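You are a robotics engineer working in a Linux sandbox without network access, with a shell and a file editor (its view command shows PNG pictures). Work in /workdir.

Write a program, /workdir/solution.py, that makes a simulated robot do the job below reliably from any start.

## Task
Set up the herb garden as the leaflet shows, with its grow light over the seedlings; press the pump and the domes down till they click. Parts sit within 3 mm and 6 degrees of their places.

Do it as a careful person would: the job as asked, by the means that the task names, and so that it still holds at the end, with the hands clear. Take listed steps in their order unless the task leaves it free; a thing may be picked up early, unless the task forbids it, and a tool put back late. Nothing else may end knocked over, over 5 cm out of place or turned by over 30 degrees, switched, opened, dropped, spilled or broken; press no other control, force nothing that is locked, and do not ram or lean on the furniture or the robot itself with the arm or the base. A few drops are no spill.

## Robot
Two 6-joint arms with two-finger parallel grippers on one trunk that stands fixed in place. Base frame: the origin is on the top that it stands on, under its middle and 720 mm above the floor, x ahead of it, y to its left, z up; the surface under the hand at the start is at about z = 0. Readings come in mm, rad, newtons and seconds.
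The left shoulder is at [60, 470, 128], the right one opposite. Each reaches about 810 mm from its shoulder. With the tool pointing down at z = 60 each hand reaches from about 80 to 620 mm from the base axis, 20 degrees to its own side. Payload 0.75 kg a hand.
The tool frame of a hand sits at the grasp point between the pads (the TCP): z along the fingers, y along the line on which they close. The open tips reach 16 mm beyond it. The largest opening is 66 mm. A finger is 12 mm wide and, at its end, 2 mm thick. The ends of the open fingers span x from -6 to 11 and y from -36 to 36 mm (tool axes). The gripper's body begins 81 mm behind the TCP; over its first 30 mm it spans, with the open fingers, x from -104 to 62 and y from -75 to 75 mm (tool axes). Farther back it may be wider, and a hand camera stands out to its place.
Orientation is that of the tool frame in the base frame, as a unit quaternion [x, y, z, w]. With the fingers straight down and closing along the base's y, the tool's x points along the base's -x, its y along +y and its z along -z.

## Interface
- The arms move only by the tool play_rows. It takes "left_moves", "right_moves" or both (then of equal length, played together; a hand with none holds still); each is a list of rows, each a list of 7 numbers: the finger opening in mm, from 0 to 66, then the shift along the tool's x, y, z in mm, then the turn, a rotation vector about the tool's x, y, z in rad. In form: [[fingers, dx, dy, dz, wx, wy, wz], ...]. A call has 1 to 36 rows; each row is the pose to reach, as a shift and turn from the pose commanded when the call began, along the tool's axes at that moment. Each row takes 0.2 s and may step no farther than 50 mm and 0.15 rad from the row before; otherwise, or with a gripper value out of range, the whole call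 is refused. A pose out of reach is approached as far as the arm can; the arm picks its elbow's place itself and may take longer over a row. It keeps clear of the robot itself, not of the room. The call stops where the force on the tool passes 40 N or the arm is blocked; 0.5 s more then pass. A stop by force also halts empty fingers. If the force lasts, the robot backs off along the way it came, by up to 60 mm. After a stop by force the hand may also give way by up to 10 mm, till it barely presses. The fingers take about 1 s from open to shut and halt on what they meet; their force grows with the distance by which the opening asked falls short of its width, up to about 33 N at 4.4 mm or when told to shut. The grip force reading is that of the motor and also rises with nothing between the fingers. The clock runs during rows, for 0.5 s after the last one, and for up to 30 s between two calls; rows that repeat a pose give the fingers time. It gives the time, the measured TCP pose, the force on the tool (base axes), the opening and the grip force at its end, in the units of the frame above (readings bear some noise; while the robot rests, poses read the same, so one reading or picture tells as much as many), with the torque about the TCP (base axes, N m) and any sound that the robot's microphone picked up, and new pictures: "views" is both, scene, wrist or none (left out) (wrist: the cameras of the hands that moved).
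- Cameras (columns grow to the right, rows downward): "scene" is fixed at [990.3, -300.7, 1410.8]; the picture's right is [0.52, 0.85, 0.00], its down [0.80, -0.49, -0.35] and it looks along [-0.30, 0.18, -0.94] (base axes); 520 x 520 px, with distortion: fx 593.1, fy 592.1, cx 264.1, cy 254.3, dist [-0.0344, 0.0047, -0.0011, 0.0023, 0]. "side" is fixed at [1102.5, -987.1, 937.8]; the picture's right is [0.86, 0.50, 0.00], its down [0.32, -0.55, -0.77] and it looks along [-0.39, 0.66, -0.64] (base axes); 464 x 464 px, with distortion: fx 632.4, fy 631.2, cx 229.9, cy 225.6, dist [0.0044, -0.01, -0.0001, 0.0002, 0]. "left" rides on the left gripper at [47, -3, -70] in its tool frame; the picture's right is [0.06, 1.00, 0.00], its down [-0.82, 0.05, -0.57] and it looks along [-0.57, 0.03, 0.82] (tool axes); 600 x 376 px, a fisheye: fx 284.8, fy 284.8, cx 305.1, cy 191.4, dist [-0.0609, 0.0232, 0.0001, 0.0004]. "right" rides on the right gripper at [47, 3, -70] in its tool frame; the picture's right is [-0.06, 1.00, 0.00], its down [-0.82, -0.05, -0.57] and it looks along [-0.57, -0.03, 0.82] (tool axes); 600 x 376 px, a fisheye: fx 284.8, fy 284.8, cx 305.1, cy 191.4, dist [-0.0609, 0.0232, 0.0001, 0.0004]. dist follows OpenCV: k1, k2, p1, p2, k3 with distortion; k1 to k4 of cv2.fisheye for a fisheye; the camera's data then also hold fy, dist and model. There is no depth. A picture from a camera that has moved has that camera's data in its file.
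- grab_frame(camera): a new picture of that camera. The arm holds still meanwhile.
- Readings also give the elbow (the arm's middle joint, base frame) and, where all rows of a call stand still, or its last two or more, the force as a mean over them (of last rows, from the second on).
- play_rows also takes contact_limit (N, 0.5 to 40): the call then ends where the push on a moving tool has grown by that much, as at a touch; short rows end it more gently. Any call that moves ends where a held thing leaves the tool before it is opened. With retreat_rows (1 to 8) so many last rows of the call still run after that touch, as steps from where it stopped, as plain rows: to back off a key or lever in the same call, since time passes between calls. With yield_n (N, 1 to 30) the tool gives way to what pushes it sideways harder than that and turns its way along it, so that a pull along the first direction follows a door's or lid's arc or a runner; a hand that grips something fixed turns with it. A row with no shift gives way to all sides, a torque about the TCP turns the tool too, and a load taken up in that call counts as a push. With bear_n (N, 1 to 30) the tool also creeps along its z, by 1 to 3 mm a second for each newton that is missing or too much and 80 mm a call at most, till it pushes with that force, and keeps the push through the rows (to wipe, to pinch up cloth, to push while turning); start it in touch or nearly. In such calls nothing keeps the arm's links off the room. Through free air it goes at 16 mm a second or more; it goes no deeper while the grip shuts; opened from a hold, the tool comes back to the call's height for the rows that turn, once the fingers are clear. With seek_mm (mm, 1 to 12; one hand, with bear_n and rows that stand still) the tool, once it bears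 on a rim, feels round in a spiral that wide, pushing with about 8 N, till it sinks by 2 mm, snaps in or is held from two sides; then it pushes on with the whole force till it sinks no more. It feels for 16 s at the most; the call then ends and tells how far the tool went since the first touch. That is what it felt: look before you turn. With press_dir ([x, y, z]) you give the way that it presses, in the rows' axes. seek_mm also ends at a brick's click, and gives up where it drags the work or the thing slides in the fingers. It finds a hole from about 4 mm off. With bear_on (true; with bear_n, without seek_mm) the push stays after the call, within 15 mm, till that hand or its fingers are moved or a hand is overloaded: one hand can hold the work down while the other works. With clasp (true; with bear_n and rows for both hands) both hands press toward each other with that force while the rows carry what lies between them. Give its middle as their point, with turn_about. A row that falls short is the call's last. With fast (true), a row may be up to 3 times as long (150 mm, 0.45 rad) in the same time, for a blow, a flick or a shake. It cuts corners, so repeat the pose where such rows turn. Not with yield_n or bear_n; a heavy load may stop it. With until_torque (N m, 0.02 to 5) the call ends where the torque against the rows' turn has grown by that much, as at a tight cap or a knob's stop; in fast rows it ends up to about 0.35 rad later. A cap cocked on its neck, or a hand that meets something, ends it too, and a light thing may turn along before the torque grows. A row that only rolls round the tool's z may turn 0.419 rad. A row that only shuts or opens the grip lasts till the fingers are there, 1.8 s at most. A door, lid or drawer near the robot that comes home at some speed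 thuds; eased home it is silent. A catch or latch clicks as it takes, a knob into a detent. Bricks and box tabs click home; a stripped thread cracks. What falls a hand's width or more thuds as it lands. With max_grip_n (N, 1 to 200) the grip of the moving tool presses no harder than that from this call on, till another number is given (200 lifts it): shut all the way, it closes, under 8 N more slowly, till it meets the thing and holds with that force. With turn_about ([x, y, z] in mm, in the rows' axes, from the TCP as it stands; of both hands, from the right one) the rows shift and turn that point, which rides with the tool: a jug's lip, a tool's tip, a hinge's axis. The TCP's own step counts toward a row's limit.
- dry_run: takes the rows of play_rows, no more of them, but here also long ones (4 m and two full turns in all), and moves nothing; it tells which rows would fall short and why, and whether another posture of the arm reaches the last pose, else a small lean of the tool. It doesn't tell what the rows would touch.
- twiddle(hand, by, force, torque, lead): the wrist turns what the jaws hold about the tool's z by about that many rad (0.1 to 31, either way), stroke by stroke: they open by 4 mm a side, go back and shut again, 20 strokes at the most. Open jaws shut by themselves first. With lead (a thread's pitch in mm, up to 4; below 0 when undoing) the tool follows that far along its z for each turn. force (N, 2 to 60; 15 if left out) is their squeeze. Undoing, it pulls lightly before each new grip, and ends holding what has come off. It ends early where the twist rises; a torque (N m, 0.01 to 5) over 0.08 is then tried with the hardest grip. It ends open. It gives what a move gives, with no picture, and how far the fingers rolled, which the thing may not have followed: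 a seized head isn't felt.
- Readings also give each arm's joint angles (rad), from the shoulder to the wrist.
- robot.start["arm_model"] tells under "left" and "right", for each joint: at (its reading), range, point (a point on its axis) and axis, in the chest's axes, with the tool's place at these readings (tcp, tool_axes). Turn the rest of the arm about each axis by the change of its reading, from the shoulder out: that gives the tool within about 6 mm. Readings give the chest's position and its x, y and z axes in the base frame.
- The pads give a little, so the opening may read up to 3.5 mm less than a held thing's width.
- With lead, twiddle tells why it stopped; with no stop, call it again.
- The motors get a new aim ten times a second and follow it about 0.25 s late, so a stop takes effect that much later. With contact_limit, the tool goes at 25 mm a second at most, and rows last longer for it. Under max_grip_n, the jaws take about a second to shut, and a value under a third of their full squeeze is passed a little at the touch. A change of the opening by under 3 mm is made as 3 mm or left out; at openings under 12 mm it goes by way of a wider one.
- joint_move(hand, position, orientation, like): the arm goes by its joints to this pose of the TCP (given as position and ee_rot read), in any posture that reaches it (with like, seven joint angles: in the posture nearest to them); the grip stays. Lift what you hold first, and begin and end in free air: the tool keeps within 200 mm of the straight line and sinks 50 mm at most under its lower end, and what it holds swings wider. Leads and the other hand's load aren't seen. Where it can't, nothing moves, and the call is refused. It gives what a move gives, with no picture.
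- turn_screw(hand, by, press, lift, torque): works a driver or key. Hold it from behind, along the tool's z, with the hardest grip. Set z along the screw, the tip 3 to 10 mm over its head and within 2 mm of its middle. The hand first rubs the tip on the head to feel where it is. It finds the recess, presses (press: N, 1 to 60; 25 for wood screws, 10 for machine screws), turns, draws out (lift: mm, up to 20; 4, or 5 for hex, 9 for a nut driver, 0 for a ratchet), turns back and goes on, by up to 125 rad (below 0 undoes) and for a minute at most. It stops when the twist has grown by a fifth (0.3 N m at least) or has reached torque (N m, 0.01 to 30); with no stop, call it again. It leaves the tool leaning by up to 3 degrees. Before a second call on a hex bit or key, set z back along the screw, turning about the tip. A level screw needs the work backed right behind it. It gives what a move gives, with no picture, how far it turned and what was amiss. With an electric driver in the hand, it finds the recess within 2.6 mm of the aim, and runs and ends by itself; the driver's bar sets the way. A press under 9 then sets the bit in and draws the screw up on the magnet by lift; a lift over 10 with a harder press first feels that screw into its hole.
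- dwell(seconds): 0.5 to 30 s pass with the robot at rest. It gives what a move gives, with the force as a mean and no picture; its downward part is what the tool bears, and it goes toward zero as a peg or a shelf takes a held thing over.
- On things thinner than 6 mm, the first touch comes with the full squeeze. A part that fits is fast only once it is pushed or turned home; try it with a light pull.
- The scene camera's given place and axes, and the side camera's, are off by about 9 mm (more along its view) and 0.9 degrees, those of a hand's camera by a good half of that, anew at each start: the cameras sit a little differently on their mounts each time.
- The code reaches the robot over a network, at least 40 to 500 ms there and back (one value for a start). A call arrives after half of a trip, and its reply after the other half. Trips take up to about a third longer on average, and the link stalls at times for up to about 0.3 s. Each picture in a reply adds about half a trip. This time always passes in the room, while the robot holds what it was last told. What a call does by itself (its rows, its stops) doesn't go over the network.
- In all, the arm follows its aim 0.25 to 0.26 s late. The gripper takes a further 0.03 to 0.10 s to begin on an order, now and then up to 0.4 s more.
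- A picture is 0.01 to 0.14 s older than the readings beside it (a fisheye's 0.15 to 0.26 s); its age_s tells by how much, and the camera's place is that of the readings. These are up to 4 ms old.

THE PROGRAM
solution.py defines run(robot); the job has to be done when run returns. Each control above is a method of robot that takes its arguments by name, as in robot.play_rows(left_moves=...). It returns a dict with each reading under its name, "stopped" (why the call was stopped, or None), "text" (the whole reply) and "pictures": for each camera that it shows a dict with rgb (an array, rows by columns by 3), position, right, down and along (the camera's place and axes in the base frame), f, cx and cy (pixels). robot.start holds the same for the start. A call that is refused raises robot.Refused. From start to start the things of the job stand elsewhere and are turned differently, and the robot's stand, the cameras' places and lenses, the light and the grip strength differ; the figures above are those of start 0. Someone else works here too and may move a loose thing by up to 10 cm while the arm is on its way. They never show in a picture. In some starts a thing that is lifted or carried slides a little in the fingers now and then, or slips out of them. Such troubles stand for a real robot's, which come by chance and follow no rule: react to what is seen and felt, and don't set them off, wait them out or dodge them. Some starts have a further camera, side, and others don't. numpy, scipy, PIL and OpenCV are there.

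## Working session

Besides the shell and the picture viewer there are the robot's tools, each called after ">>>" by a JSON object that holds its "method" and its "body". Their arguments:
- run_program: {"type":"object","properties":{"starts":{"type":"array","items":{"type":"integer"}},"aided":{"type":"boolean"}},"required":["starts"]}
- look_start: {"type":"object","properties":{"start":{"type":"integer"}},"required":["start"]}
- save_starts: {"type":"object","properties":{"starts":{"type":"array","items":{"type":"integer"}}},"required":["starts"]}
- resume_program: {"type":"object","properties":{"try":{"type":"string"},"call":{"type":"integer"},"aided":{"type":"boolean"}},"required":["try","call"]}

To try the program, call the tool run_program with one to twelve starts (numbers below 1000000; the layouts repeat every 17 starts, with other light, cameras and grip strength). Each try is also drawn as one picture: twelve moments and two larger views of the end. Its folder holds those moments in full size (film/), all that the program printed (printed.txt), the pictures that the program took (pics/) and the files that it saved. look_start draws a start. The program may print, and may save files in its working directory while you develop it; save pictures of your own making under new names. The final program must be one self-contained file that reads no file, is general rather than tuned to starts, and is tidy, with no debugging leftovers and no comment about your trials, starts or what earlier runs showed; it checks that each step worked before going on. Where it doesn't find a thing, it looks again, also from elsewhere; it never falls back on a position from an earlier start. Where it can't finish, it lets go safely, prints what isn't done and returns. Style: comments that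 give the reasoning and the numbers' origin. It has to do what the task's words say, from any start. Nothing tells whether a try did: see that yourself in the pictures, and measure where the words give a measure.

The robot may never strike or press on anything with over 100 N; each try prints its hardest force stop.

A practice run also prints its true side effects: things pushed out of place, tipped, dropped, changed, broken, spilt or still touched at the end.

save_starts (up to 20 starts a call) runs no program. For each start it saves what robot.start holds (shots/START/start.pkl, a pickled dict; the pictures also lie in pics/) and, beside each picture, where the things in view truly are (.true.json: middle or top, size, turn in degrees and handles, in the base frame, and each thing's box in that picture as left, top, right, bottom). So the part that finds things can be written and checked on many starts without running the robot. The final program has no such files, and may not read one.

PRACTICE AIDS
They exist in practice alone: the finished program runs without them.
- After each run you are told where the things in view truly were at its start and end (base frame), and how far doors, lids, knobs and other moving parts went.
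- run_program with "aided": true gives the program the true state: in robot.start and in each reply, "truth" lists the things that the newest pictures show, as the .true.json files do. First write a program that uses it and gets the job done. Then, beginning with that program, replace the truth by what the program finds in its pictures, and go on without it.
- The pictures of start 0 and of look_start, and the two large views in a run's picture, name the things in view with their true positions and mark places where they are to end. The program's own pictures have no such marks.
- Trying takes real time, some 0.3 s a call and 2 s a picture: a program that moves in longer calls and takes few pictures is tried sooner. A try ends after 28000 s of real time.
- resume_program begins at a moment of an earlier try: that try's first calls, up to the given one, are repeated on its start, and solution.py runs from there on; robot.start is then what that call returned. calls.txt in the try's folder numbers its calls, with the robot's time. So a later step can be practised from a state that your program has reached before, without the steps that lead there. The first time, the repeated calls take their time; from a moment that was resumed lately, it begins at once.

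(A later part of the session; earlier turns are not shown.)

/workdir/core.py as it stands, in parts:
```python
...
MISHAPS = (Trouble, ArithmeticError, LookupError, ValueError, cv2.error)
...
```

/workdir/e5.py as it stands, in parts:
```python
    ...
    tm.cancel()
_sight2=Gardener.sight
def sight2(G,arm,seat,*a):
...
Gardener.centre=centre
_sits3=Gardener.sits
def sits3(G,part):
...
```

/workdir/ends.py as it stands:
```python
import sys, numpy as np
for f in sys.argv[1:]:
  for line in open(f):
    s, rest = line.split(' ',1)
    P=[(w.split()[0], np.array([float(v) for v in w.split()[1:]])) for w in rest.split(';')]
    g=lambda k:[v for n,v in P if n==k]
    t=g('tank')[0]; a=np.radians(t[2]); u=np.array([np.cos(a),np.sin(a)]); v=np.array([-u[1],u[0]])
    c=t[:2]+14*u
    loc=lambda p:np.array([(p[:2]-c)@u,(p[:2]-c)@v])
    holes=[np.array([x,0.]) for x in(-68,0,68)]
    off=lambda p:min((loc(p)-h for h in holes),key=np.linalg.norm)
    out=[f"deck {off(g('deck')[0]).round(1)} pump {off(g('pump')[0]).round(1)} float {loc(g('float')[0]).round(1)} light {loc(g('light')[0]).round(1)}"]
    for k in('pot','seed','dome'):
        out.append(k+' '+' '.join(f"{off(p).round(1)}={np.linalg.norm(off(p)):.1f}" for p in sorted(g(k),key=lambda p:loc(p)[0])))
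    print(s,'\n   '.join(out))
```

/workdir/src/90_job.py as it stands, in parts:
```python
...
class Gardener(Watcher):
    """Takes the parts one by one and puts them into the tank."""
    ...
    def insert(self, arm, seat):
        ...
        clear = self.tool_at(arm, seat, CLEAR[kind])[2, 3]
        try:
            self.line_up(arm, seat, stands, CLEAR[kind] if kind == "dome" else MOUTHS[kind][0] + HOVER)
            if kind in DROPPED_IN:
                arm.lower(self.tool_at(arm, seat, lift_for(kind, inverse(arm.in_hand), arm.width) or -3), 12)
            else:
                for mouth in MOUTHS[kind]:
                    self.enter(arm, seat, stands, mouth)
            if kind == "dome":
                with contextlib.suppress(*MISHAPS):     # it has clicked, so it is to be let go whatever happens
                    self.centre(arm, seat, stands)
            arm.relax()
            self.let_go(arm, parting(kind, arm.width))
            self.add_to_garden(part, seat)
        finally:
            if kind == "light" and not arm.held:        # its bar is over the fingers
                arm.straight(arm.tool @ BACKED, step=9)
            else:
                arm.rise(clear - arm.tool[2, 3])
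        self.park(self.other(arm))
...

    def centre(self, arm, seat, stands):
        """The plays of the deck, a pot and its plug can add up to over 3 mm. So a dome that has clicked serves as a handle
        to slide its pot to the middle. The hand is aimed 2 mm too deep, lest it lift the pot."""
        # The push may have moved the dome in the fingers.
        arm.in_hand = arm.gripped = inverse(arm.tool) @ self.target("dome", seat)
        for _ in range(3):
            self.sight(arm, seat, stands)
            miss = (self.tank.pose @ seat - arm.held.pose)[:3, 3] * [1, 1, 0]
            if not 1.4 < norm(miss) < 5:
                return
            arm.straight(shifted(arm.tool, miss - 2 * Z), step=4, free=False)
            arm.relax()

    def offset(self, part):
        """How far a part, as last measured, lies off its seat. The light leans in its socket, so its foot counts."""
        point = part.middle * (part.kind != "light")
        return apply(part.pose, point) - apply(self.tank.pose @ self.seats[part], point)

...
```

>>> {"method": "run_program", "body": {"starts": [2021,2022,2023,2024,2025,2026,2027]}}

```text
start 2021: the program ran to its end; ended at 1528 s after 802 calls; force stops 0; side effects: none; picture: runs/026_start2021/film.png
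truly, at the start (base frame, mm): herb garden tank middle [494.0, -20.0, 43.0], turned 101.0 degrees; level float middle [613.0, -288.0, 61.0], turned 86.0 degrees; garden deck middle [350.0, -373.0, 23.0], turned 170.0 degrees; net pot middle [396.0, -254.0, 36.0], turned -18.0 degrees; basil seedling middle [545.0, 302.0, 46.0], turned 99.0 degrees; net pot middle [614.0, -526.0, 23.0], turned 35.0 degrees; basil seedling middle [624.0, 334.0, 38.0], turned 32.0 degrees; net pot middle [593.0, -227.0, 36.0], turned 107.0 degrees; basil seedling middle [626.0, 410.0, 38.0], turned 35.0 degrees; grow light middle [452.0, 338.0, 17.0], turned 99.0 degrees; water pump middle [535.0, -366.0, 24.0], turned 174.0 degrees; seedling dome middle [466.0, 292.0, 39.0], turned 99.0 degrees; seedling dome middle [410.0, 358.0, 39.0], turned 99.0 degrees; seedling dome middle [442.0, 438.0, 39.0], turned 99.0 degrees; herb garden leaflet middle [180.0, -10.0, 133.0], turned 90.0 degrees; seedling board middle [463.0, 340.0, 4.0], turned 99.0 degrees
truly, at the end (base frame, mm): herb garden tank middle [494.0, -21.0, 43.0], turned 101.0 degrees; level float middle [504.0, 101.0, 59.0], turned 36.0 degrees; garden deck middle [492.0, -8.0, 87.0], turned 101.0 degrees; net pot middle [504.0, -74.0, 68.0], turned -5.0 degrees; basil seedling middle [503.0, -74.0, 82.0], turned 144.0 degrees; net pot middle [480.0, 58.0, 68.0], turned -157.0 degrees; basil seedling middle [493.0, -8.0, 82.0], turned -112.0 degrees; net pot middle [493.0, -9.0, 68.0], turned 119.0 degrees; basil seedling middle [479.0, 58.0, 82.0], turned -1.0 degrees; grow light middle [496.0, -35.0, 135.0], turned 101.0 degrees; water pump middle [491.0, -7.0, 22.0], turned -79.0 degrees; seedling dome middle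 [504.0, -74.0, 114.0], turned -154.0 degrees; seedling dome middle [493.0, -9.0, 114.0], turned -84.0 degrees; seedling dome middle [480.0, 58.0, 114.0], turned 39.0 degrees; seedling board middle [463.0, 340.0, 4.0], turned 99.0 degrees; deck board middle [502.0, -331.0, 8.0], turned 86.0 degrees
DONE []
['floa 106', 'pump 120', 'deck 150', 'pot 76', 'pot 64', 'pot 73', 'seed 92', 'seed 65', 'seed 63', 'dome 116', 'dome 130', 'dome 144', 'ligh 166']

start 2022: the program ran to its end; ended at 2166 s after 1162 calls; force stops 0; side effects: none; picture: runs/026_start2022/film.png
truly, at the start (base frame, mm): herb garden tank middle [501.0, 31.0, 43.0], turned -98.0 degrees; level float middle [605.0, -235.0, 61.0], turned 86.0 degrees; garden deck middle [419.0, -273.0, 26.0], turned 86.0 degrees; net pot middle [529.0, -202.0, 36.0], turned 151.0 degrees; basil seedling middle [620.0, 418.0, 38.0], turned -114.0 degrees; net pot middle [530.0, -280.0, 36.0], turned 86.0 degrees; basil seedling middle [649.0, 492.0, 19.0], turned -64.0 degrees; net pot middle [618.0, -309.0, 36.0], turned 178.0 degrees; basil seedling middle [629.0, 263.0, 38.0], turned -156.0 degrees; grow light middle [445.0, 384.0, 17.0], turned 83.0 degrees; water pump middle [617.0, -384.0, 24.0], turned 75.0 degrees; seedling dome middle [445.0, 336.0, 39.0], turned 83.0 degrees; seedling dome middle [410.0, 415.0, 39.0], turned 83.0 degrees; seedling dome middle [463.0, 483.0, 39.0], turned 83.0 degrees; herb garden leaflet middle [161.0, -22.0, 133.0], turned 90.0 degrees; seedling board middle [456.0, 383.0, 4.0], turned 83.0 degrees
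truly, at the end (base frame, mm): herb garden tank middle [501.0, 29.0, 43.0], turned -98.0 degrees; level float middle [454.0, -82.0, 59.0], turned 139.0 degrees; garden deck middle [499.0, 15.0, 87.0], turned -97.0 degrees; net pot middle [507.0, 82.0, 68.0], turned 100.0 degrees; basil seedling middle [508.0, 82.0, 82.0], turned -128.0 degrees; net pot middle [498.0, 16.0, 68.0], turned -148.0 degrees; basil seedling middle [488.0, -54.0, 82.0], turned 86.0 degrees; net pot middle [489.0, -53.0, 68.0], turned -166.0 degrees; basil seedling middle [499.0, 17.0, 82.0], turned 168.0 degrees; grow light middle [503.0, 43.0, 135.0], turned -98.0 degrees; water pump middle [499.0, 15.0, 22.0], turned 83.0 degrees; seedling dome middle [489.0, -53.0, 114.0], turned 163.0 degrees; seedling dome middle [498.0, 16.0, 114.0], turned 38.0 degrees; seedling dome middle [507.0, 82.0, 114.0], turned 135.0 degrees; seedling board middle [456.0, 383.0, 4.0], turned 83.0 degrees; deck board middle [494.0, -278.0, 8.0], turned 86.0 degrees
DONE []
['floa 106', 'pump 140', 'deck 528', 'pot 93', 'pot 69', 'pot 62', 'seed 155', 'seed 68', 'seed 67', 'dome 95', 'dome 390', 'dome 98', 'ligh 125']

start 2023: the program ran to its end; ended at 1617 s after 815 calls; force stops 0; side effects: none; picture: runs/026_start2023/film.png
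truly, at the start (base frame, mm): herb garden tank middle [465.0, -40.0, 43.0], turned 94.0 degrees; level float middle [570.0, -290.0, 61.0], turned 90.0 degrees; garden deck middle [387.0, -341.0, 26.0], turned 90.0 degrees; net pot middle [498.0, -330.0, 36.0], turned -78.0 degrees; basil seedling middle [647.0, 292.0, 19.0], turned -87.0 degrees; net pot middle [633.0, -505.0, 23.0], turned -127.0 degrees; basil seedling middle [543.0, 308.0, 46.0], turned 89.0 degrees; net pot middle [495.0, -522.0, 23.0], turned 164.0 degrees; basil seedling middle [626.0, 424.0, 38.0], turned -1.0 degrees; grow light middle [456.0, 287.0, 17.0], turned 89.0 degrees; water pump middle [576.0, -405.0, 24.0], turned 178.0 degrees; seedling dome middle [461.0, 240.0, 39.0], turned 89.0 degrees; seedling dome middle [612.0, 142.0, 35.0], turned -75.0 degrees; seedling dome middle [465.0, 388.0, 39.0], turned 89.0 degrees; herb garden leaflet middle [157.0, -96.0, 133.0], turned 91.0 degrees; seedling board middle [467.0, 287.0, 4.0], turned 89.0 degrees
truly, at the end (base frame, mm): herb garden tank middle [464.0, -40.0, 43.0], turned 94.0 degrees; level float middle [490.0, 80.0, 59.0], turned 75.0 degrees; garden deck middle [464.0, -25.0, 87.0], turned 94.0 degrees; net pot middle [469.0, -94.0, 68.0], turned -39.0 degrees; basil seedling middle [470.0, -95.0, 82.0], turned 70.0 degrees; net pot middle [463.0, -25.0, 68.0], turned -62.0 degrees; basil seedling middle [463.0, -25.0, 82.0], turned -11.0 degrees; net pot middle [459.0, 41.0, 68.0], turned -39.0 degrees; basil seedling middle [459.0, 40.0, 82.0], turned -67.0 degrees; grow light middle [466.0, -54.0, 135.0], turned 94.0 degrees; water pump middle [463.0, -26.0, 22.0], turned -86.0 degrees; seedling dome middle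 [463.0, -25.0, 114.0], turned 17.0 degrees; seedling dome middle [469.0, -94.0, 114.0], turned -53.0 degrees; seedling dome middle [459.0, 41.0, 114.0], turned 78.0 degrees; deck board middle [462.0, -341.0, 8.0], turned 90.0 degrees; seedling board middle [467.0, 287.0, 4.0], turned 89.0 degrees
DONE []
['floa 102', 'pump 90', 'deck 147', 'pot 70', 'pot 74', 'pot 62', 'seed 134', 'seed 94', 'seed 64', 'dome 87', 'dome 104', 'dome 83', 'ligh 347']

start 2024: the program ran to its end; ended at 1620 s after 827 calls; force stops 0; side effects: none; picture: runs/026_start2024/film.png
truly, at the start (base frame, mm): herb garden tank middle [473.0, 49.0, 43.0], turned 89.0 degrees; level float middle [603.0, -256.0, 61.0], turned 83.0 degrees; garden deck middle [415.0, -285.0, 26.0], turned 83.0 degrees; net pot middle [537.0, -367.0, 36.0], turned -37.0 degrees; basil seedling middle [611.0, 226.0, 46.0], turned 54.0 degrees; net pot middle [526.0, -264.0, 36.0], turned -68.0 degrees; basil seedling middle [651.0, 415.0, 19.0], turned 85.0 degrees; net pot middle [621.0, -114.0, 23.0], turned -38.0 degrees; basil seedling middle [550.0, 434.0, 46.0], turned 90.0 degrees; grow light middle [464.0, 339.0, 17.0], turned 90.0 degrees; water pump middle [614.0, -437.0, 22.0], turned 90.0 degrees; seedling dome middle [470.0, 292.0, 39.0], turned 90.0 degrees; seedling dome middle [425.0, 366.0, 39.0], turned 90.0 degrees; seedling dome middle [470.0, 440.0, 39.0], turned 90.0 degrees; seedling board middle [475.0, 340.0, 4.0], turned 90.0 degrees; herb garden leaflet middle [195.0, -5.0, 133.0], turned 95.0 degrees
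truly, at the end (base frame, mm): herb garden tank middle [473.0, 49.0, 43.0], turned 89.0 degrees; level float middle [510.0, 165.0, 59.0], turned 36.0 degrees; garden deck middle [474.0, 62.0, 87.0], turned 89.0 degrees; net pot middle [472.0, -5.0, 68.0], turned 12.0 degrees; basil seedling middle [475.0, 62.0, 82.0], turned 33.0 degrees; net pot middle [475.0, 61.0, 68.0], turned -128.0 degrees; basil seedling middle [472.0, -6.0, 82.0], turned -29.0 degrees; net pot middle [476.0, 131.0, 68.0], turned -136.0 degrees; basil seedling middle [476.0, 130.0, 82.0], turned 65.0 degrees; grow light middle [473.0, 35.0, 135.0], turned 89.0 degrees; water pump middle [474.0, 63.0, 22.0], turned 88.0 degrees; seedling dome middle [472.0, -5.0, 114.0], turned -149.0 degrees; seedling dome middle [475.0, 61.0, 114.0], turned 56.0 degrees; seedling dome middle [476.0, 131.0, 114.0], turned 55.0 degrees; seedling board middle [475.0, 340.0, 4.0], turned 90.0 degrees; deck board middle [490.0, -293.0, 8.0], turned 83.0 degrees
DONE []
['floa 154', 'pump 142', 'deck 169', 'pot 128', 'pot 77', 'pot 62', 'seed 139', 'seed 64', 'seed 62', 'dome 116', 'dome 84', 'dome 85', 'ligh 178']

start 2025: the program ran to its end; ended at 1656 s after 769 calls; force stops 0; side effects: hg dome0 on the floor; picture: runs/026_start2025/film.png
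truly, at the start (base frame, mm): herb garden tank middle [501.0, -32.0, 43.0], turned 86.0 degrees; level float middle [614.0, -308.0, 61.0], turned 82.0 degrees; garden deck middle [413.0, -390.0, 25.0], turned -91.0 degrees; net pot middle [529.0, -376.0, 36.0], turned -6.0 degrees; basil seedling middle [584.0, 276.0, 46.0], turned 85.0 degrees; net pot middle [543.0, -283.0, 36.0], turned -111.0 degrees; basil seedling middle [611.0, 217.0, 38.0], turned 42.0 degrees; net pot middle [617.0, -527.0, 23.0], turned -178.0 degrees; basil seedling middle [616.0, 433.0, 38.0], turned -110.0 degrees; grow light middle [445.0, 281.0, 17.0], turned 83.0 degrees; water pump middle [523.0, -202.0, 20.0], turned -7.0 degrees; seedling dome middle [446.0, 233.0, 39.0], turned 83.0 degrees; seedling dome middle [409.0, 312.0, 39.0], turned 83.0 degrees; seedling dome middle [463.0, 380.0, 39.0], turned 83.0 degrees; herb garden leaflet middle [195.0, -126.0, 133.0], turned 80.0 degrees; seedling board middle [456.0, 280.0, 4.0], turned 83.0 degrees
truly, at the end (base frame, mm): herb garden tank middle [501.0, -32.0, 43.0], turned 86.0 degrees; level float middle [542.0, 82.0, 59.0], turned 125.0 degrees; garden deck middle [502.0, -18.0, 87.0], turned 86.0 degrees; net pot middle [497.0, -87.0, 68.0], turned 33.0 degrees; basil seedling middle [501.0, -19.0, 82.0], turned -19.0 degrees; net pot middle [502.0, -19.0, 68.0], turned -83.0 degrees; basil seedling middle [498.0, -87.0, 82.0], turned -11.0 degrees; net pot middle [506.0, 50.0, 68.0], turned -56.0 degrees; basil seedling middle [506.0, 49.0, 82.0], turned -161.0 degrees; grow light middle [445.0, 281.0, 17.0], turned 83.0 degrees; water pump middle [502.0, -18.0, 22.0], turned -94.0 degrees; seedling dome middle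 [1695.0, 65.0, -696.0], turned -63.0 degrees; seedling dome middle [497.0, -87.0, 114.0], turned 153.0 degrees; seedling dome middle [502.0, -19.0, 114.0], turned -113.0 degrees; deck board middle [500.0, -343.0, 8.0], turned 82.0 degrees; seedling board middle [456.0, 280.0, 4.0], turned 83.0 degrees
END Lost("can't find the dome again")
['floa 160', 'pump 208', 'deck 126', 'pot 73', 'pot 66', 'pot 74', 'seed 90', 'seed 75', 'seed 79', 'dome 190', 'dome 106', 'dome FAIL']

start 2026: the program ran to its end; ended at 1544 s after 818 calls; force stops 0; side effects: none; picture: runs/026_start2026/film.png
truly, at the start (base frame, mm): herb garden tank middle [486.0, 102.0, 43.0], turned 98.0 degrees; level float middle [596.0, -182.0, 61.0], turned 87.0 degrees; garden deck middle [411.0, -224.0, 26.0], turned 87.0 degrees; net pot middle [605.0, -360.0, 36.0], turned -49.0 degrees; basil seedling middle [645.0, 325.0, 19.0], turned -90.0 degrees; net pot middle [517.0, -304.0, 36.0], turned 41.0 degrees; basil seedling middle [546.0, 429.0, 46.0], turned 88.0 degrees; net pot middle [586.0, -127.0, 36.0], turned -172.0 degrees; basil seedling middle [599.0, 393.0, 46.0], turned 180.0 degrees; grow light middle [460.0, 409.0, 17.0], turned 88.0 degrees; water pump middle [507.0, -177.0, 24.0], turned 111.0 degrees; seedling dome middle [464.0, 362.0, 39.0], turned 88.0 degrees; seedling dome middle [422.0, 437.0, 39.0], turned 88.0 degrees; seedling dome middle [469.0, 510.0, 39.0], turned 88.0 degrees; herb garden leaflet middle [163.0, 5.0, 133.0], turned 91.0 degrees; deck board middle [485.0, -228.0, 8.0], turned 87.0 degrees
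truly, at the end (base frame, mm): herb garden tank middle [424.0, 85.0, 43.0], turned 98.0 degrees; level float middle [440.0, 205.0, 59.0], turned -14.0 degrees; garden deck middle [422.0, 100.0, 87.0], turned 98.0 degrees; net pot middle [432.0, 32.0, 68.0], turned 21.0 degrees; basil seedling middle [433.0, 31.0, 82.0], turned -63.0 degrees; net pot middle [420.0, 100.0, 68.0], turned -10.0 degrees; basil seedling middle [412.0, 166.0, 82.0], turned 42.0 degrees; net pot middle [412.0, 167.0, 68.0], turned 150.0 degrees; basil seedling middle [420.0, 100.0, 82.0], turned -54.0 degrees; grow light middle [427.0, 71.0, 135.0], turned 98.0 degrees; water pump middle [422.0, 99.0, 22.0], turned -82.0 degrees; seedling dome middle [432.0, 32.0, 114.0], turned 51.0 degrees; seedling dome middle [420.0, 100.0, 114.0], turned 23.0 degrees; seedling dome middle [412.0, 167.0, 114.0], turned 126.0 degrees; seedling board middle [471.0, 409.0, 4.0], turned 88.0 degrees; deck board middle [485.0, -228.0, 8.0], turned 87.0 degrees
DONE []
['floa 177', 'pump 124', 'deck 114', 'pot 73', 'pot 65', 'pot 65', 'seed 135', 'seed 62', 'seed 65', 'dome 78', 'dome 102', 'dome 87', 'ligh 238']

start 2027: the program ran to its end; ended at 1617 s after 798 calls; force stops 0; side effects: none; picture: runs/026_start2027/film.png
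truly, at the start (base frame, mm): herb garden tank middle [476.0, 80.0, 43.0], turned 93.0 degrees; level float middle [571.0, -187.0, 61.0], turned 95.0 degrees; garden deck middle [413.0, -370.0, 20.0], turned -83.0 degrees; net pot middle [574.0, -364.0, 36.0], turned 36.0 degrees; basil seedling middle [589.0, 496.0, 46.0], turned -84.0 degrees; net pot middle [430.0, -152.0, 36.0], turned -17.0 degrees; basil seedling middle [293.0, 337.0, 19.0], turned 103.0 degrees; net pot middle [508.0, -122.0, 36.0], turned -79.0 degrees; basil seedling middle [611.0, 411.0, 46.0], turned -142.0 degrees; grow light middle [462.0, 397.0, 17.0], turned 101.0 degrees; water pump middle [579.0, -287.0, 24.0], turned 95.0 degrees; seedling dome middle [477.0, 351.0, 39.0], turned 101.0 degrees; seedling dome middle [419.0, 415.0, 39.0], turned 101.0 degrees; seedling dome middle [449.0, 497.0, 39.0], turned 101.0 degrees; deck board middle [467.0, -246.0, 8.0], turned 95.0 degrees; seedling board middle [473.0, 399.0, 4.0], turned 101.0 degrees
truly, at the end (base frame, mm): herb garden tank middle [476.0, 80.0, 43.0], turned 93.0 degrees; level float middle [503.0, 199.0, 59.0], turned -143.0 degrees; garden deck middle [476.0, 93.0, 87.0], turned 93.0 degrees; net pot middle [480.0, 27.0, 68.0], turned 107.0 degrees; basil seedling middle [473.0, 161.0, 82.0], turned 159.0 degrees; net pot middle [477.0, 94.0, 68.0], turned -93.0 degrees; basil seedling middle [480.0, 27.0, 82.0], turned -108.0 degrees; net pot middle [472.0, 162.0, 68.0], turned 133.0 degrees; basil seedling middle [478.0, 93.0, 82.0], turned 175.0 degrees; grow light middle [477.0, 65.0, 135.0], turned 93.0 degrees; water pump middle [475.0, 94.0, 22.0], turned 93.0 degrees; seedling dome middle [480.0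, 27.0, 114.0], turned -148.0 degrees; seedling dome middle [477.0, 94.0, 114.0], turned 72.0 degrees; seedling dome middle [472.0, 162.0, 114.0], turned 59.0 degrees; seedling board middle [473.0, 399.0, 4.0], turned 101.0 degrees; deck board middle [467.0, -246.0, 8.0], turned 95.0 degrees
DONE []
['floa 155', 'pump 133', 'deck 167', 'pot 140', 'pot 78', 'pot 66', 'seed 91', 'seed 66', 'seed 69', 'dome 89', 'dome 83', 'dome 92', 'ligh 226']
```

```bash
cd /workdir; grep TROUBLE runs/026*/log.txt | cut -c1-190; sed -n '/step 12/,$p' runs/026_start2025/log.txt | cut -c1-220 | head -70
```

```text
runs/026_start2021/log.txt: 129  301 TROUBLE the pump was not where it had been; trying again
runs/026_start2021/log.txt: 647 1247 TROUBLE the dome can't go in as it is held; trying again
runs/026_start2022/log.txt: 130  301 TROUBLE stopped in row 6 (right hand): the held thing left the tool; the commanded pose is now the measured one; trying again
runs/026_start2022/log.txt: 390  729 TROUBLE the deck won't go in; trying again
runs/026_start2022/log.txt: 626 1207 TROUBLE stopped in row 6 (left hand): the held thing left the tool; the commanded pose is now the measured one; trying again
runs/026_start2022/log.txt: 817 1583 TROUBLE stopped in row 12 (left hand): the held thing left the tool; the commanded pose is now the measured one; trying again
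runs/026_start2022/log.txt: 962 1810 TROUBLE the dome won't go in; trying again
runs/026_start2025/log.txt: 551 1159 TROUBLE stopped in row 16 (left hand): the held thing left the tool; the commanded pose is now the measured one; trying again
runs/026_start2026/log.txt: 107  248 TROUBLE the tank was not where it had been; trying again
 677 1408 ######## step 12 dome cpu 70
 677 1408 =plan None
 677 1408 nudge dome[ 477.9 -128.3   34.5]
 683 1428  fit#178 [680, 683] tank 0.77[0.7 1. ] d[ 0.3 -1.8  0.6] r[ 0. -0.  0.]
 687 1437  fit#179 [685, 687] dome 0.30[0.4 0.4] d[ 4.1 -7.9  1.9] r[-3.8  1.7 -4.6]
 690 1446  fit#180 [685, 687, 690] dome 0.22[0.4 0.4 0.2] d[ 4.3 -7.6  0. ] r[ 0.3 -0.1 -3.3]
 690 1446  find_again dome[ 477.9 -128.3   34.5]
 698 1466   search dome None
 698 1466   search dome None
 706 1488   search dome None
 706 1488   search dome None
 769 1656   search dome None
 769 1656   search dome None
 769 1656   !! find_again Lost("can't find the dome again")
 769 1656  !! nudge Lost("can't find the dome again")
Traceback (most recent call last):
  File "solution.py", line 2641, in run
    G.work(); G.withdraw(); print('DONE',G.undone())
    ~~~~~~^^
  File "solution.py", line 2456, in work
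    self.install(kind, pose(x * X + LEVEL[kind] * Z))
    ~~~~~~~~~~~~^^^^^^^^^^^^^^^^^^^^^^^^^^^^^^^^^^^^^
  File "solution.py", line 2615, in install
    try: _install(self,kind,seat); STATE.setdefault('res',[]).append('%s %.0f'%(kind[:4],STATE['t']-t0))
         ~~~~~~~~^^^^^^^^^^^^^^^^
  File "solution.py", line 2428, in install
    part, arm, grasp, self.stop = self.take(kind, seat, part)
                                  ~~~~~~~~~^^^^^^^^^^^^^^^^^^
  File "solution.py", line 2382, in take
    self.nudge(loose[0])
    ~~~~~~~~~~^^^^^^^^^^
  File "solution.py", line 2538, in g
    try: r=f(self,*a,**k)
           ~^^^^^^^^^^^^^
  File "solution.py", line 2132, in nudge
    self.inspect(arm, part)
    ~~~~~~~~~~~~^^^^^^^^^^^
  File "solution.py", line 1896, in inspect
    self.find_again(thing)
    ~~~~~~~~~~~~~~~^^^^^^^
  File "solution.py", line 2538, in g
    try: r=f(self,*a,**k)
           ~^^^^^^^^^^^^^
  File "solution.py", line 1940, in find_again
    raise Lost(f"can't find the {thing.kind} again")
<run_path>.Lost: can't find the dome again

 769 1656 cpu 84.984108623
```

```bash
cd /workdir && cat > ends/026.txt <<'E'
2021 tank 494 -21 101; float 504 101; deck 492 -8 101; pot 504 -74; seed 503 -74; pot 480 58; seed 493 -8; pot 493 -9; seed 479 58; light 496 -35; pump 491 -7; dome 504 -74; dome 493 -9; dome 480 58
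2022 tank 501 29 -97.6; float 454 -82; deck 499 15; pot 507 82; seed 508 82; pot 498 16; seed 488 -54; pot 489 -53; seed 499 17; light 503 43; pump 499 15; dome 489 -53; dome 498 16; dome 507 82
2023 tank 464 -40 94; float 490 80; deck 464 -25; pot 469 -94; seed 470 -95; pot 463 -25; seed 463 -25; pot 459 41; seed 459 40; light 466 -54; pump 463 -26; dome 463 -25; dome 469 -94; dome 459 41
2024 tank 473 49 88.6; float 510 165; deck 474 62; pot 472 -5; seed 475 62; pot 475 61; seed 472 -6; pot 476 131; seed 476 130; light 473 35; pump 474 63; dome 472 -5; dome 475 61; dome 476 131
2025 tank 501 -32 86; float 542 82; deck 502 -18; pot 497 -87; seed 501 -19; pot 502 -19; seed 498 -87; pot 506 50; seed 506 49; light 445 281; pump 502 -18; dome 497 -87; dome 502 -19
2026 tank 424 85 98; float 440 205; deck 422 100; pot 432 32; seed 433 31; pot 420 100; seed 412 166; pot 412 167; seed 420 100; light 427 71; pump 422 99; dome 432 32; dome 420 100; dome 412 167
2027 tank 476 80 93; float 503 199; deck 476 93; pot 480 27; seed 473 161; pot 477 94; seed 480 27; pot 472 162; seed 478 93; light 477 65; pump 475 94; dome 480 27; dome 477 94; dome 472 162
E
python3 ends.py ends/026.txt | grep -v "dome"; for r in runs/026*; do echo $r; grep -h "CENTRE\|FINAL dome" $r/log.txt | sed 's/pot.*//' | cut -c10-60 | tr '\n' ' '; echo; done
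```

```text
2021 deck [-0.9 -0.5] pump [0.3 0.3] float [103.9 -33.1] light [-28.1   0.7]
   pot [0.1 0.3]=0.3 [-2.  -1.3]=2.4 [-1.8 -1.3]=2.2
   seed [0.3 1.3]=1.3 [-1.  -1.5]=1.8 [-1.6 -0.3]=1.6
2022 deck [ 0.1 -0.1] pump [ 0.1 -0.1] float [102.2 -31.9] light [-28.1   0.1]
   pot [ 0.7 -1.1]=1.3 [-0.7 -1.3]=1.4 [ 0.9 -1. ]=1.4
   seed [ 0.5 -0.1]=0.5 [-1.8 -0.4]=1.9 [ 2.  -1.9]=2.8
2023 deck [ 1. -1.] pump [0. 0.] float [103.9 -34.3] light [-28.1  -1. ]
   pot [-0.2 -1.2]=1.2 [ 1. -0.]=1.0 [-0.8 -0.7]=1.1
   seed [-1.3 -2.1]=2.5 [ 1. -0.]=1.0 [-1.8 -0.6]=1.9
2024 deck [-1.  -0.7] pump [ 0.  -0.7] float [102.9 -34.2] light [-28.   -0.3]
   pot [-0.  -0.3]=0.3 [-2.  -1.7]=2.6 [ 0. -1.]=1.0
   seed [-1.  -0.3]=1.1 [-1.  -1.7]=1.9 [-1. -1.]=1.4
2025 deck [ 0. -0.] pump [ 0. -0.] float [102.6 -32.9] light [294.3  77.7]
   pot [-1.1  0.2]=1.2 [-1.  -0.1]=1.0 [0.1 0.7]=0.7
   seed [-1.1 -0.8]=1.4 [-1.   0.9]=1.4 [-0.8  0.7]=1.1
2026 deck [ 1.1 -0.1] pump [0.1 0. ] float [102.6 -32.5] light [-28.3  -1. ]
   pot [ 0.4 -0.5]=0.7 [1.4 1.9]=2.3 [0.9 0.5]=1.0
   seed [-0.7 -1.4]=1.6 [1.4 1.9]=2.3 [-0.1  0.6]=0.6
2027 deck [-1.  -0.7] pump [0.  0.3] float [103.4 -33.2] light [-29.   -0.2]
   pot [ 0.9 -1.2]=1.5 [-0.1 -1.7]=1.7 [ 0.1 -0.3]=0.3
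   seed [ 0.9 -1.2]=1.5 [-1.1 -2.7]=2.9 [-1.  -1.2]=1.6
runs/026_start2021
  CENTRE dome [ 1.3  1.  -0.2]    CENTRE dome [ 1.5 -0.1  5.6]    CENTRE dome [1.5 0.3 8.5]   FINAL dome [1.6 1.1]   CENTRE dome [ 0.8  1.6 -0.4]    CENTRE dome [1.5 1.3 0.4]    CENTRE dome [-0.3 -0.2  5.1]   FINAL dome [-0.4 -0.7]   CENTRE dome [-1.6 -1.1 -0. ]    CENTRE dome [-0.9 -0.5  0.4]   FINAL dome [-0.1 -1.1] 
runs/026_start2022
  CENTRE dome [ 0.7 -1.2 -0.3]   FINAL dome [-0.1 -2.5]   CENTRE dome [ 0.5 -0.9 -2.5]   FINAL dome [-1.4 -0.5]   CENTRE dome [ 1.4  1.2 -1.6]    CENTRE dome [ 1.5 -1.  -0.1]    CENTRE dome [-0.3 -1.   0.1]   FINAL dome [ 0.5 -1.3] 
runs/026_start2023
  CENTRE dome [ 0.  -0.5 -0.4]   FINAL dome [-0.3 -0.5]   CENTRE dome [-0.6  1.6 -0.2]    CENTRE dome [-2.4 -2.   0. ]    CENTRE dome [-0.5 -1.1  0.8]   FINAL dome [-0.4  0.8]   CENTRE dome [ 1.5  1.2 -1.5]    CENTRE dome [-0.6 -0.3 -1. ]   FINAL dome [-1.2 -0.1] 
runs/026_start2024
  CENTRE dome [-1.2 -1.7 -0.1]    CENTRE dome [ 0.  -0.7  1.5]   FINAL dome [1.6 1.2]   CENTRE dome [-0.   2.5  0.9]    CENTRE dome [-0.  -0.3  0.3]   FINAL dome [-0.2 -1.7]   CENTRE dome [0.3 0.7 2.5]   FINAL dome [-0.2  0.5] 
runs/026_start2025
  CENTRE dome [ 0.2  0.4 -0.8]   FINAL dome [-0.  -0.2]   CENTRE dome [ 2.   0.9 -0.3]    CENTRE dome [ 0.9  0.6 -0.1]   FINAL dome [ 1.1 -0.5] 
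runs/026_start2026
  CENTRE dome [ 2.3  1.  -0.5]    CENTRE dome [ 1. -0.  3.]   FINAL dome [ 0.1 -0.5]   CENTRE dome [ 2.2  0.6 -0.9]    CENTRE dome [1.1 1.  0.9]    CENTRE dome [1.4 1.  1.4]   FINAL dome [0.6 1.1]   CENTRE dome [ 0.1  0.2 -0.8]   FINAL dome [0.4 0.9] 
runs/026_start2027
  CENTRE dome [-0.2 -0.3 -0.1]   FINAL dome [ 1.8 -1.9]   CENTRE dome [ 0.5  1.5 -0.1]    CENTRE dome [0.8 1.2 0.1]    CENTRE dome [0.4 0.5 1.2]   FINAL dome [ 0.8 -0.6]   CENTRE dome [ 1.7  1.7 -0.9]    CENTRE dome [ 0.6  1.4 -0. ]    CENTRE dome [ 1.1  0.6 -0.2]   FINAL dome [ 0.7 -0.2] 
```

```bash
cd /workdir && python3 - <<'E'
import re
p='src/90_job.py'; s=open(p).read()
a=s.index("    def centre(self, arm, seat, stands):"); b=s.index("    def offset(self, part):")
s=s[:a]+s[b:]
old='''            if kind == "dome":
                with contextlib.suppress(*MISHAPS):     # it has clicked, so it is to be let go whatever happens
                    self.centre(arm, seat, stands)
'''
assert old in s; s=s.replace(old,''); open(p,'w').write(s)
e=open('e5.py').read(); a=e.index("_sight2=Gardener.sight"); b=e.index("_sits3=Gardener.sits"); open('e5.py','w').write(e[:a]+e[b:])
E
diff -r src src_024; sed -n '/step 10/,/step 11/p' runs/026_start2025/log.txt | cut -c1-200 | head -40; echo; grep -B8 -A12 "left the tool" runs/022_start2004/log.txt | cut -c1-200 | head -50
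```

```text
diff -r src/90_job.py src_024/90_job.py
366,367d365
<         # Under a hard push the hand slides 1 mm toward its shoulder and would drag a dome's pot along; so it is aimed further out.
<         out = unit((arm.tool[:3, 3] - SHOULDER[arm.side]) * [1, 1, 0]) * (kind == "dome")
377,378c375
<                 aim = self.tool_at(arm, seat, self.height(arm, seat), offset + out)
<                 arm.push(joints_for(arm.side, aim), arm.held.pose[:3, 3], -force * Z)
---
>                 arm.push(joints_for(arm.side, self.tool_at(arm, seat, self.height(arm, seat), offset)), arm.held.pose[:3, 3], -force * Z)
 534 1113 ######## step 10 dome cpu 52
 534 1113 =plan [L [[ -6.1 -10.6  63.2] 13.60] None]
 534 1113 lift L dome[450.5 232.4  37.6] [[ -6.1 -10.6  63.2] 13.60]
 539 1126   fit#134 [537, 539] dome 0.71[0.8 0.7] d[-0.1  0.4 -0.6] r[-0.8  0.   0.5]
 542 1137   fit#135 [537, 539, 542] dome 0.67[0.8 0.6 0.7] d[ 0.4 -0.3 -0.4] r[-0.7 -0.6  0.5]
 547 1145  =grip opening 12.1 lean 52 camup 0.8 at [-1. -2. 59.]
 549 1147  fit#136 [549] dome 0.58[0.7] d[1.  1.6 3. ] r[ 1.9 -1.2 -0. ]
 549 1147 insert L [-68.   0.  83.]
 551 1159    REPLY stopped in row 16 (left hand): the held thing left the tool; the commanded pose is now the measured one ['heard: thud, thud, thud', 'stopped in row 16 (left hand): the held thing le
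 551 1159  !! insert Stopped('stopped in row 16 (left hand): the held thing left the tool; the commanded pose is now the measured one')
 551 1159 TROUBLE stopped in row 16 (left hand): the held thing left the tool; the commanded pose is now the measured one; trying again
 551 1159 recover dome[489.7 -51.4 283.3] [-68.   0.  83.] False
 553 1162  find_again dome[489.7 -51.5 283.9]
 563 1188   search dome None
 563 1188   search dome None
 572 1213   search dome [ 478. -128.   35.] 0.42 up -0.08
 572 1213 =plan None
 572 1213 =plan [L [[ 8.6  8.6 63.2] 13.60] None]
 572 1213 lift L dome[414.1 312.   36.9] [[ 8.6  8.6 63.2] 13.60]
 578 1231   fit#137 [576, 578] dome 0.55[0.6 0.6] d[-0.2 -0.7  0.3] r[ 0. -0.  0.]
 580 1237   fit#138 [576, 578, 580] dome 0.59[0.6 0.6 0.7] d[ 0.1  0.  -0.3] r[-0.8  0.1  0. ]
 584 1244  =grip opening 12.1 lean 53 camup 0.8 at [ 2.  2. 59.]
 586 1246  fit#139 [586] dome 0.67[0.8] d[-0.6 -0.4 -0.4] r[-1.   1.2 -0. ]
 586 1246 insert L [-68.   0.  83.]
 588 1255  =watch 1
 589 1255   fit#140 [589] tank 0.81[1.] d[-0.7 -0.6  0. ] r[-0.   0.  -0.1] | dome 0.55[0.7] d[0.  0.1 0.7] r[ 0.4  0.1 -0. ] | pot 0.25[0.7] d[-1.3 -1.1  0.1] r[-0.   0.  -0.1]
 590 1255   fit#141 [590] tank 0.88[1.] d[ 0. -0. -0.] r[-0. -0. -0.]
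 590 1255   fit#142 [589, 590] tank 0.91[1. 1.] d[-0.   0.  -0.1] r[ 0. -0. -0.] | dome 0.65[0.7 0.7] d[-0.4  0.3  0.6] r[ 0.5  0.7 -0. ] | pot 0.77[0.7 1. ] d[-0.1 -0.2 -0.3] r[ 0.1  0.  -0. ]
 590 1255  =sight off [ 3.5 -1.8 47.9] tilt [ 1.4 -0.3  0.1] w 12.1 slip [-0.3 -0.6  0.8]
 592 1259   fit#143 [592] tank 0.81[1.] d[-0.6 -0.3  0.2] r[-0.  0. -0.] | dome 0.52[0.7] d[ 0.1  0.1 -1.1] r[ 0.5 -0.1  0. ] | pot 0.46[0.8] d[-0.6 -0.   0.3] r[-0.1 -0.  -0. ]
 593 1259   fit#144 [593] tank 0.90[1.] d[ 0. -0.  0.] r[-0. -0. -0.]
 593 1259   fit#145 [592, 593] tank 0.91[1. 1.] d[ 0.   0.1 -0.2] r[ 0. -0. -0.] | dome 0.73[0.7 0.8] d[-0.2 -0.1  0.8] r[-0.5  0.2 -0. ] | pot 0.82[0.8 1. ] d[-0.1 -0.2 -0.3] r[ 0.1  0.  -0. ]
 593 1259  =sight off [ 0.7 -1.3 39. ] tilt [ 0.7 -0.2  0.2] w 12.1 slip [-0.5 -0.5  0.5]
 594 1262  enter L [-68.   0.  83.] [[0.3 0.6 1.4 1.1 1.3 0.8]] 12
 596 1264    fit#146 [596] tank 0.84[1.] d[-0.   0.5 -0.1] r[0. 0. 0.] | dome 0.58[0.7] d[ 0.3 -0.1 -0.6] r[ 0.3 -0.3  0. ] | pot 0.14[0.5] d[ 0.1  0.8 -0. ] r[-0.1 -0.   0. ]
 597 1264    fit#147 [597] tank 0.87[0.9] d[ 0. -0. -0.] r[-0. -0. -0.]
 597 1264    fit#148 [596, 597] tank 0.91[1.  0.9] d[ 0.   0.  -0.2] r[ 0. -0. -0.] | dome 0.77[0.7 0.9] d[-0.3  0.1  0.7] r[-0.3  0.3  0. ] | pot 0.65[0.5 1. ] d[-0.1 -0.2 -0.3] r[ 0.1  0.  -0. ]
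 597 1264   =sight off [-1.6  1.2 24.3] tilt [-0.1  0.2  0.1] w 12.1 slip [-0.5 -0.5  0.6]
 602 1273   tap [ 0.1 -0.4 -0.6]
 602 1273   =reached 4.5

 524 1003 ######## step 11 dome cpu 52
 524 1003 =plan [L [[ 7.4 -2.  65.3] 13.60] None]
 524 1003 lift L dome[418.5 354.   38.8] [[ 7.4 -2.  65.3] 13.60]
 529 1014   fit#136 [527, 529] dome 0.50[0.5 0.6] d[-2.6 -0.6  0.4] r[0.8 0.3 0. ]
 531 1020   fit#137 [527, 529, 531] dome 0.55[0.5 0.6 0.7] d[0.4 0.6 0.2] r[ 1.1  1.2 -0.2]
 537 1028  =grip opening 12.4 lean 31 camup 0.5 at [ 0. -0. 58.]
 539 1030  fit#138 [539] dome 0.73[0.8] d[-0.5  0.3  1.5] r[0.2 0.8 0. ]
 539 1030 insert L [ 0.  0. 83.]
 541 1037    REPLY stopped in row 7 (left hand): the held thing left the tool; the commanded pose is now the measured one ['heard: thud', 'stopped in row 7 (left hand): the held thing left the tool; t
 541 1037  !! insert Stopped('stopped in row 7 (left hand): the held thing left the tool; the commanded pose is now the measured one')
 541 1037 TROUBLE stopped in row 7 (left hand): the held thing left the tool; the commanded pose is now the measured one; trying again
 541 1037 recover dome[505.5  72.7 187.1] [ 0.  0. 83.] False
 542 1038    REPLY None ['heard: thud']
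 543 1039  find_again dome[505.4  72.7 187. ]
 552 1059   search dome None
 552 1059   search dome [424. 204. 113.] 0.42 up -0.06
 552 1059 =plan [R [[-8.8 -5.1 66.2] 13.60] None]
 552 1059 lift R dome[424.4 203.6 113.1] [[-8.8 -5.1 66.2] 13.60]
 557 1074  fit#139 [555, 557] tank 0.68[0.9 0.7] d[0.3 2.6 0.6] r[ 0.1 -0.1  0. ]
 562 1090   fit#140 [560, 562] dome 0.08[0.2 0.1] d[-2.4 -0.9  0.1] r[ 0.2 -0.   0.5]
 564 1093   fit#141 [560, 562, 564] dome 0.12[0.2 0.1 0.2] d[-2.5 -3.3 -2.6] r[ 0.2 -0.3  0.5]
 564 1093   find_again dome[424.4 203.6 113.1]
 573 1114    search dome None
```

```bash
cd /workdir && for f in runs/01[0-9]_*/log.txt runs/02[0-9]_*/log.txt; do n=$(grep -c "REPLY.*left the tool" $f); m=$(grep -c "has slipped out" $f); big=$(grep -o "slip \[.*\]" $f | awk '{gsub(/[][]/," "); if ($4<-4) c++} END{print c+0}'); if [ $n -gt 0 -o $m -gt 0 -o $big -gt 0 ]; then echo $f left=$n slipped=$m bigslides=$big; fi; done
```

```text
runs/011_start0/log.txt left=0 slipped=0 bigslides=10
runs/011_start16/log.txt left=1 slipped=0 bigslides=0
runs/012_start14/log.txt left=0 slipped=0 bigslides=5
runs/012_start9/log.txt left=3 slipped=0 bigslides=3
runs/013_start1/log.txt left=1 slipped=0 bigslides=0
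runs/013_start13/log.txt left=0 slipped=0 bigslides=2
runs/014_start1/log.txt left=0 slipped=0 bigslides=1
runs/014_start16/log.txt left=1 slipped=0 bigslides=2
runs/014_start4/log.txt left=1 slipped=0 bigslides=0
runs/014_start7/log.txt left=0 slipped=0 bigslides=15
runs/016_start105/log.txt left=0 slipped=2 bigslides=0
runs/017_start1009/log.txt left=1 slipped=0 bigslides=0
runs/017_start1019/log.txt left=0 slipped=0 bigslides=6
runs/018_start1004/log.txt left=1 slipped=0 bigslides=0
runs/018_start1008/log.txt left=3 slipped=0 bigslides=11
runs/018_start1010/log.txt left=1 slipped=0 bigslides=0
runs/021_start1014/log.txt left=0 slipped=0 bigslides=6
runs/021_start1024/log.txt left=0 slipped=0 bigslides=12
runs/021_start1025/log.txt left=0 slipped=0 bigslides=7
runs/022_start2002/log.txt left=1 slipped=0 bigslides=0
runs/022_start2004/log.txt left=1 slipped=0 bigslides=0
runs/022_start2005/log.txt left=0 slipped=0 bigslides=7
runs/023_start2011/log.txt left=0 slipped=0 bigslides=2
runs/023_start2013/log.txt left=2 slipped=0 bigslides=1
runs/026_start2022/log.txt left=3 slipped=0 bigslides=26
runs/026_start2023/log.txt left=0 slipped=0 bigslides=1
runs/026_start2024/log.txt left=0 slipped=0 bigslides=2
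runs/026_start2025/log.txt left=1 slipped=0 bigslides=0
runs/026_start2027/log.txt left=0 slipped=0 bigslides=1
```

```bash
cd /workdir && for f in runs/01[1-9]_*/log.txt runs/02[0-9]_*/log.txt; do grep -q "REPLY.*left the tool" $f && awk -v f=$f '/=grip/{g=$0; sub(/.*=grip/,"",g); gt=$2} /(lift|insert|set_down|hand_over) /{if($0!~/!!/){s=$3}} /REPLY.*left the tool/{r=$0; sub(/.*stopped in row/,"row",r); h=$0; sub(/.*heard:/,"",h); sub(/\x27.*/,"",h); t=$2; p=1} /recover/{if(p){print f, "dt="t-gt, s, substr(r,1,22), "|", g, "|", $4,$5,$6,$7; p=0}}' $f; done | sed 's/runs\///; s/\/log.txt//'; sed -n '/def route/,/def go/p' src/80_survey.py
```

```text
011_start16 dt=3 lift row 6 (right hand): th |  opening 5.1 lean 0 camup -0.0 at [111.   0.  16.] | deck[495.2 16.6 121.2] False
012_start9 dt=3 lift row 5 (left hand): the |  opening 36.8 lean 35 camup -0.6 at [ 0.  0. 48.] | seedling[333.4 58. 43.2] False
012_start9 dt=1 lift row 5 (left hand): the |  opening 36.5 lean 35 camup -0.6 at [ 0.  0. 48.] | seedling[339.4 63.4 44.5] False
012_start9 dt=1 lift row 5 (left hand): the |  opening 15.4 lean 0 camup -0.0 at [ 60.  -2. 205.] | light[462.1 319.4 41.9] False
013_start1 dt=17 set_down row 4 (left hand): the |  opening 37.0 lean 16 camup -0.3 at [ 0.  0. 48.] | seedling[353.2 124.9 9.8] False
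014_start16 dt=7 insert row 16 (left hand): th |  opening 12.1 lean 45 camup 0.7 at [ 2.  1. 59.] | dome[510.3 16.9 202.9] False
014_start4 dt=5 insert row 6 (left hand): the |  opening 51.4 lean 0 camup 0.0 at [ 0.  0. 42.] | pot[369.3 32.1 121.2] False
017_start1009 dt=18 set_down row 4 (left hand): the |  opening 36.9 lean 17 camup -0.3 at [ 0.  0. 48.] | seedling[351.7 96.9 8. ]
018_start1004 dt=18 set_down row 4 (left hand): the |  opening 36.9 lean 17 camup -0.3 at [ 0.  0. 48.] | seedling[349.3 126.6 7.1] [-68.
018_start1008 dt=4 set_down row 5 (right hand): th |  opening 29.1 lean 22 camup -0.4 at [-1.  0. 16.] | pump[ 610.3 -259.6 101.6]
018_start1008 dt=8 set_down row 4 (left hand): the |  opening 39.1 lean 52 camup -0.8 at [ 0.  1. 16.] | pump[351.4 92.3 71.9] [0.
018_start1008 dt=2 lift row 5 (left hand): the |  opening 29.1 lean 1 camup -0.0 at [ 0.  0. 16.] | pump[346.5 53. 46.2] [0.
018_start1010 dt=19 set_down row 4 (left hand): the |  opening 36.7 lean 17 camup -0.3 at [ 0.  0. 48.] | seedling[337.5 141.6 10.9] [-68.
022_start2002 dt=5 insert row 6 (left hand): the |  opening 36.8 lean 15 camup -0.3 at [-0. -0. 48.] | seedling[536.8 175.9 166.7] [68.
022_start2004 dt=9 insert row 7 (left hand): the |  opening 12.4 lean 31 camup 0.5 at [ 0. -0. 58.] | dome[505.5 72.7 187.1] [
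023_start2013 dt=23 set_down row 3 (left hand): the |  opening 37.2 lean 16 camup -0.3 at [ 0.  0. 48.] | seedling[339.1 141.4 11.4] [-68.
023_start2013 dt=3 lift row 5 (left hand): the |  opening 15.1 lean 0 camup -0.0 at [ 60.  -2. 205.] | light[474.4 383. 46.9] [-138.5
026_start2022 dt=4 insert row 6 (right hand): th |  opening 29.0 lean 30 camup -0.5 at [-1.  0. 20.] | pump[ 619.8 -335.1 102.9]
026_start2022 dt=5 set_down row 6 (left hand): the |  opening 36.8 lean 9 camup -0.2 at [ 0.  0. 48.] | seedling[653. 435.7 136.5] [68.
026_start2022 dt=6 insert row 12 (left hand): th |  opening 12.2 lean 31 camup -0.5 at [ 0.  0. 58.] | dome[506.8 55.7 206.9] [
026_start2025 dt=14 insert row 16 (left hand): th |  opening 12.1 lean 52 camup 0.8 at [-1. -2. 59.] | dome[489.7 -51.4 283.3] [-68.
```

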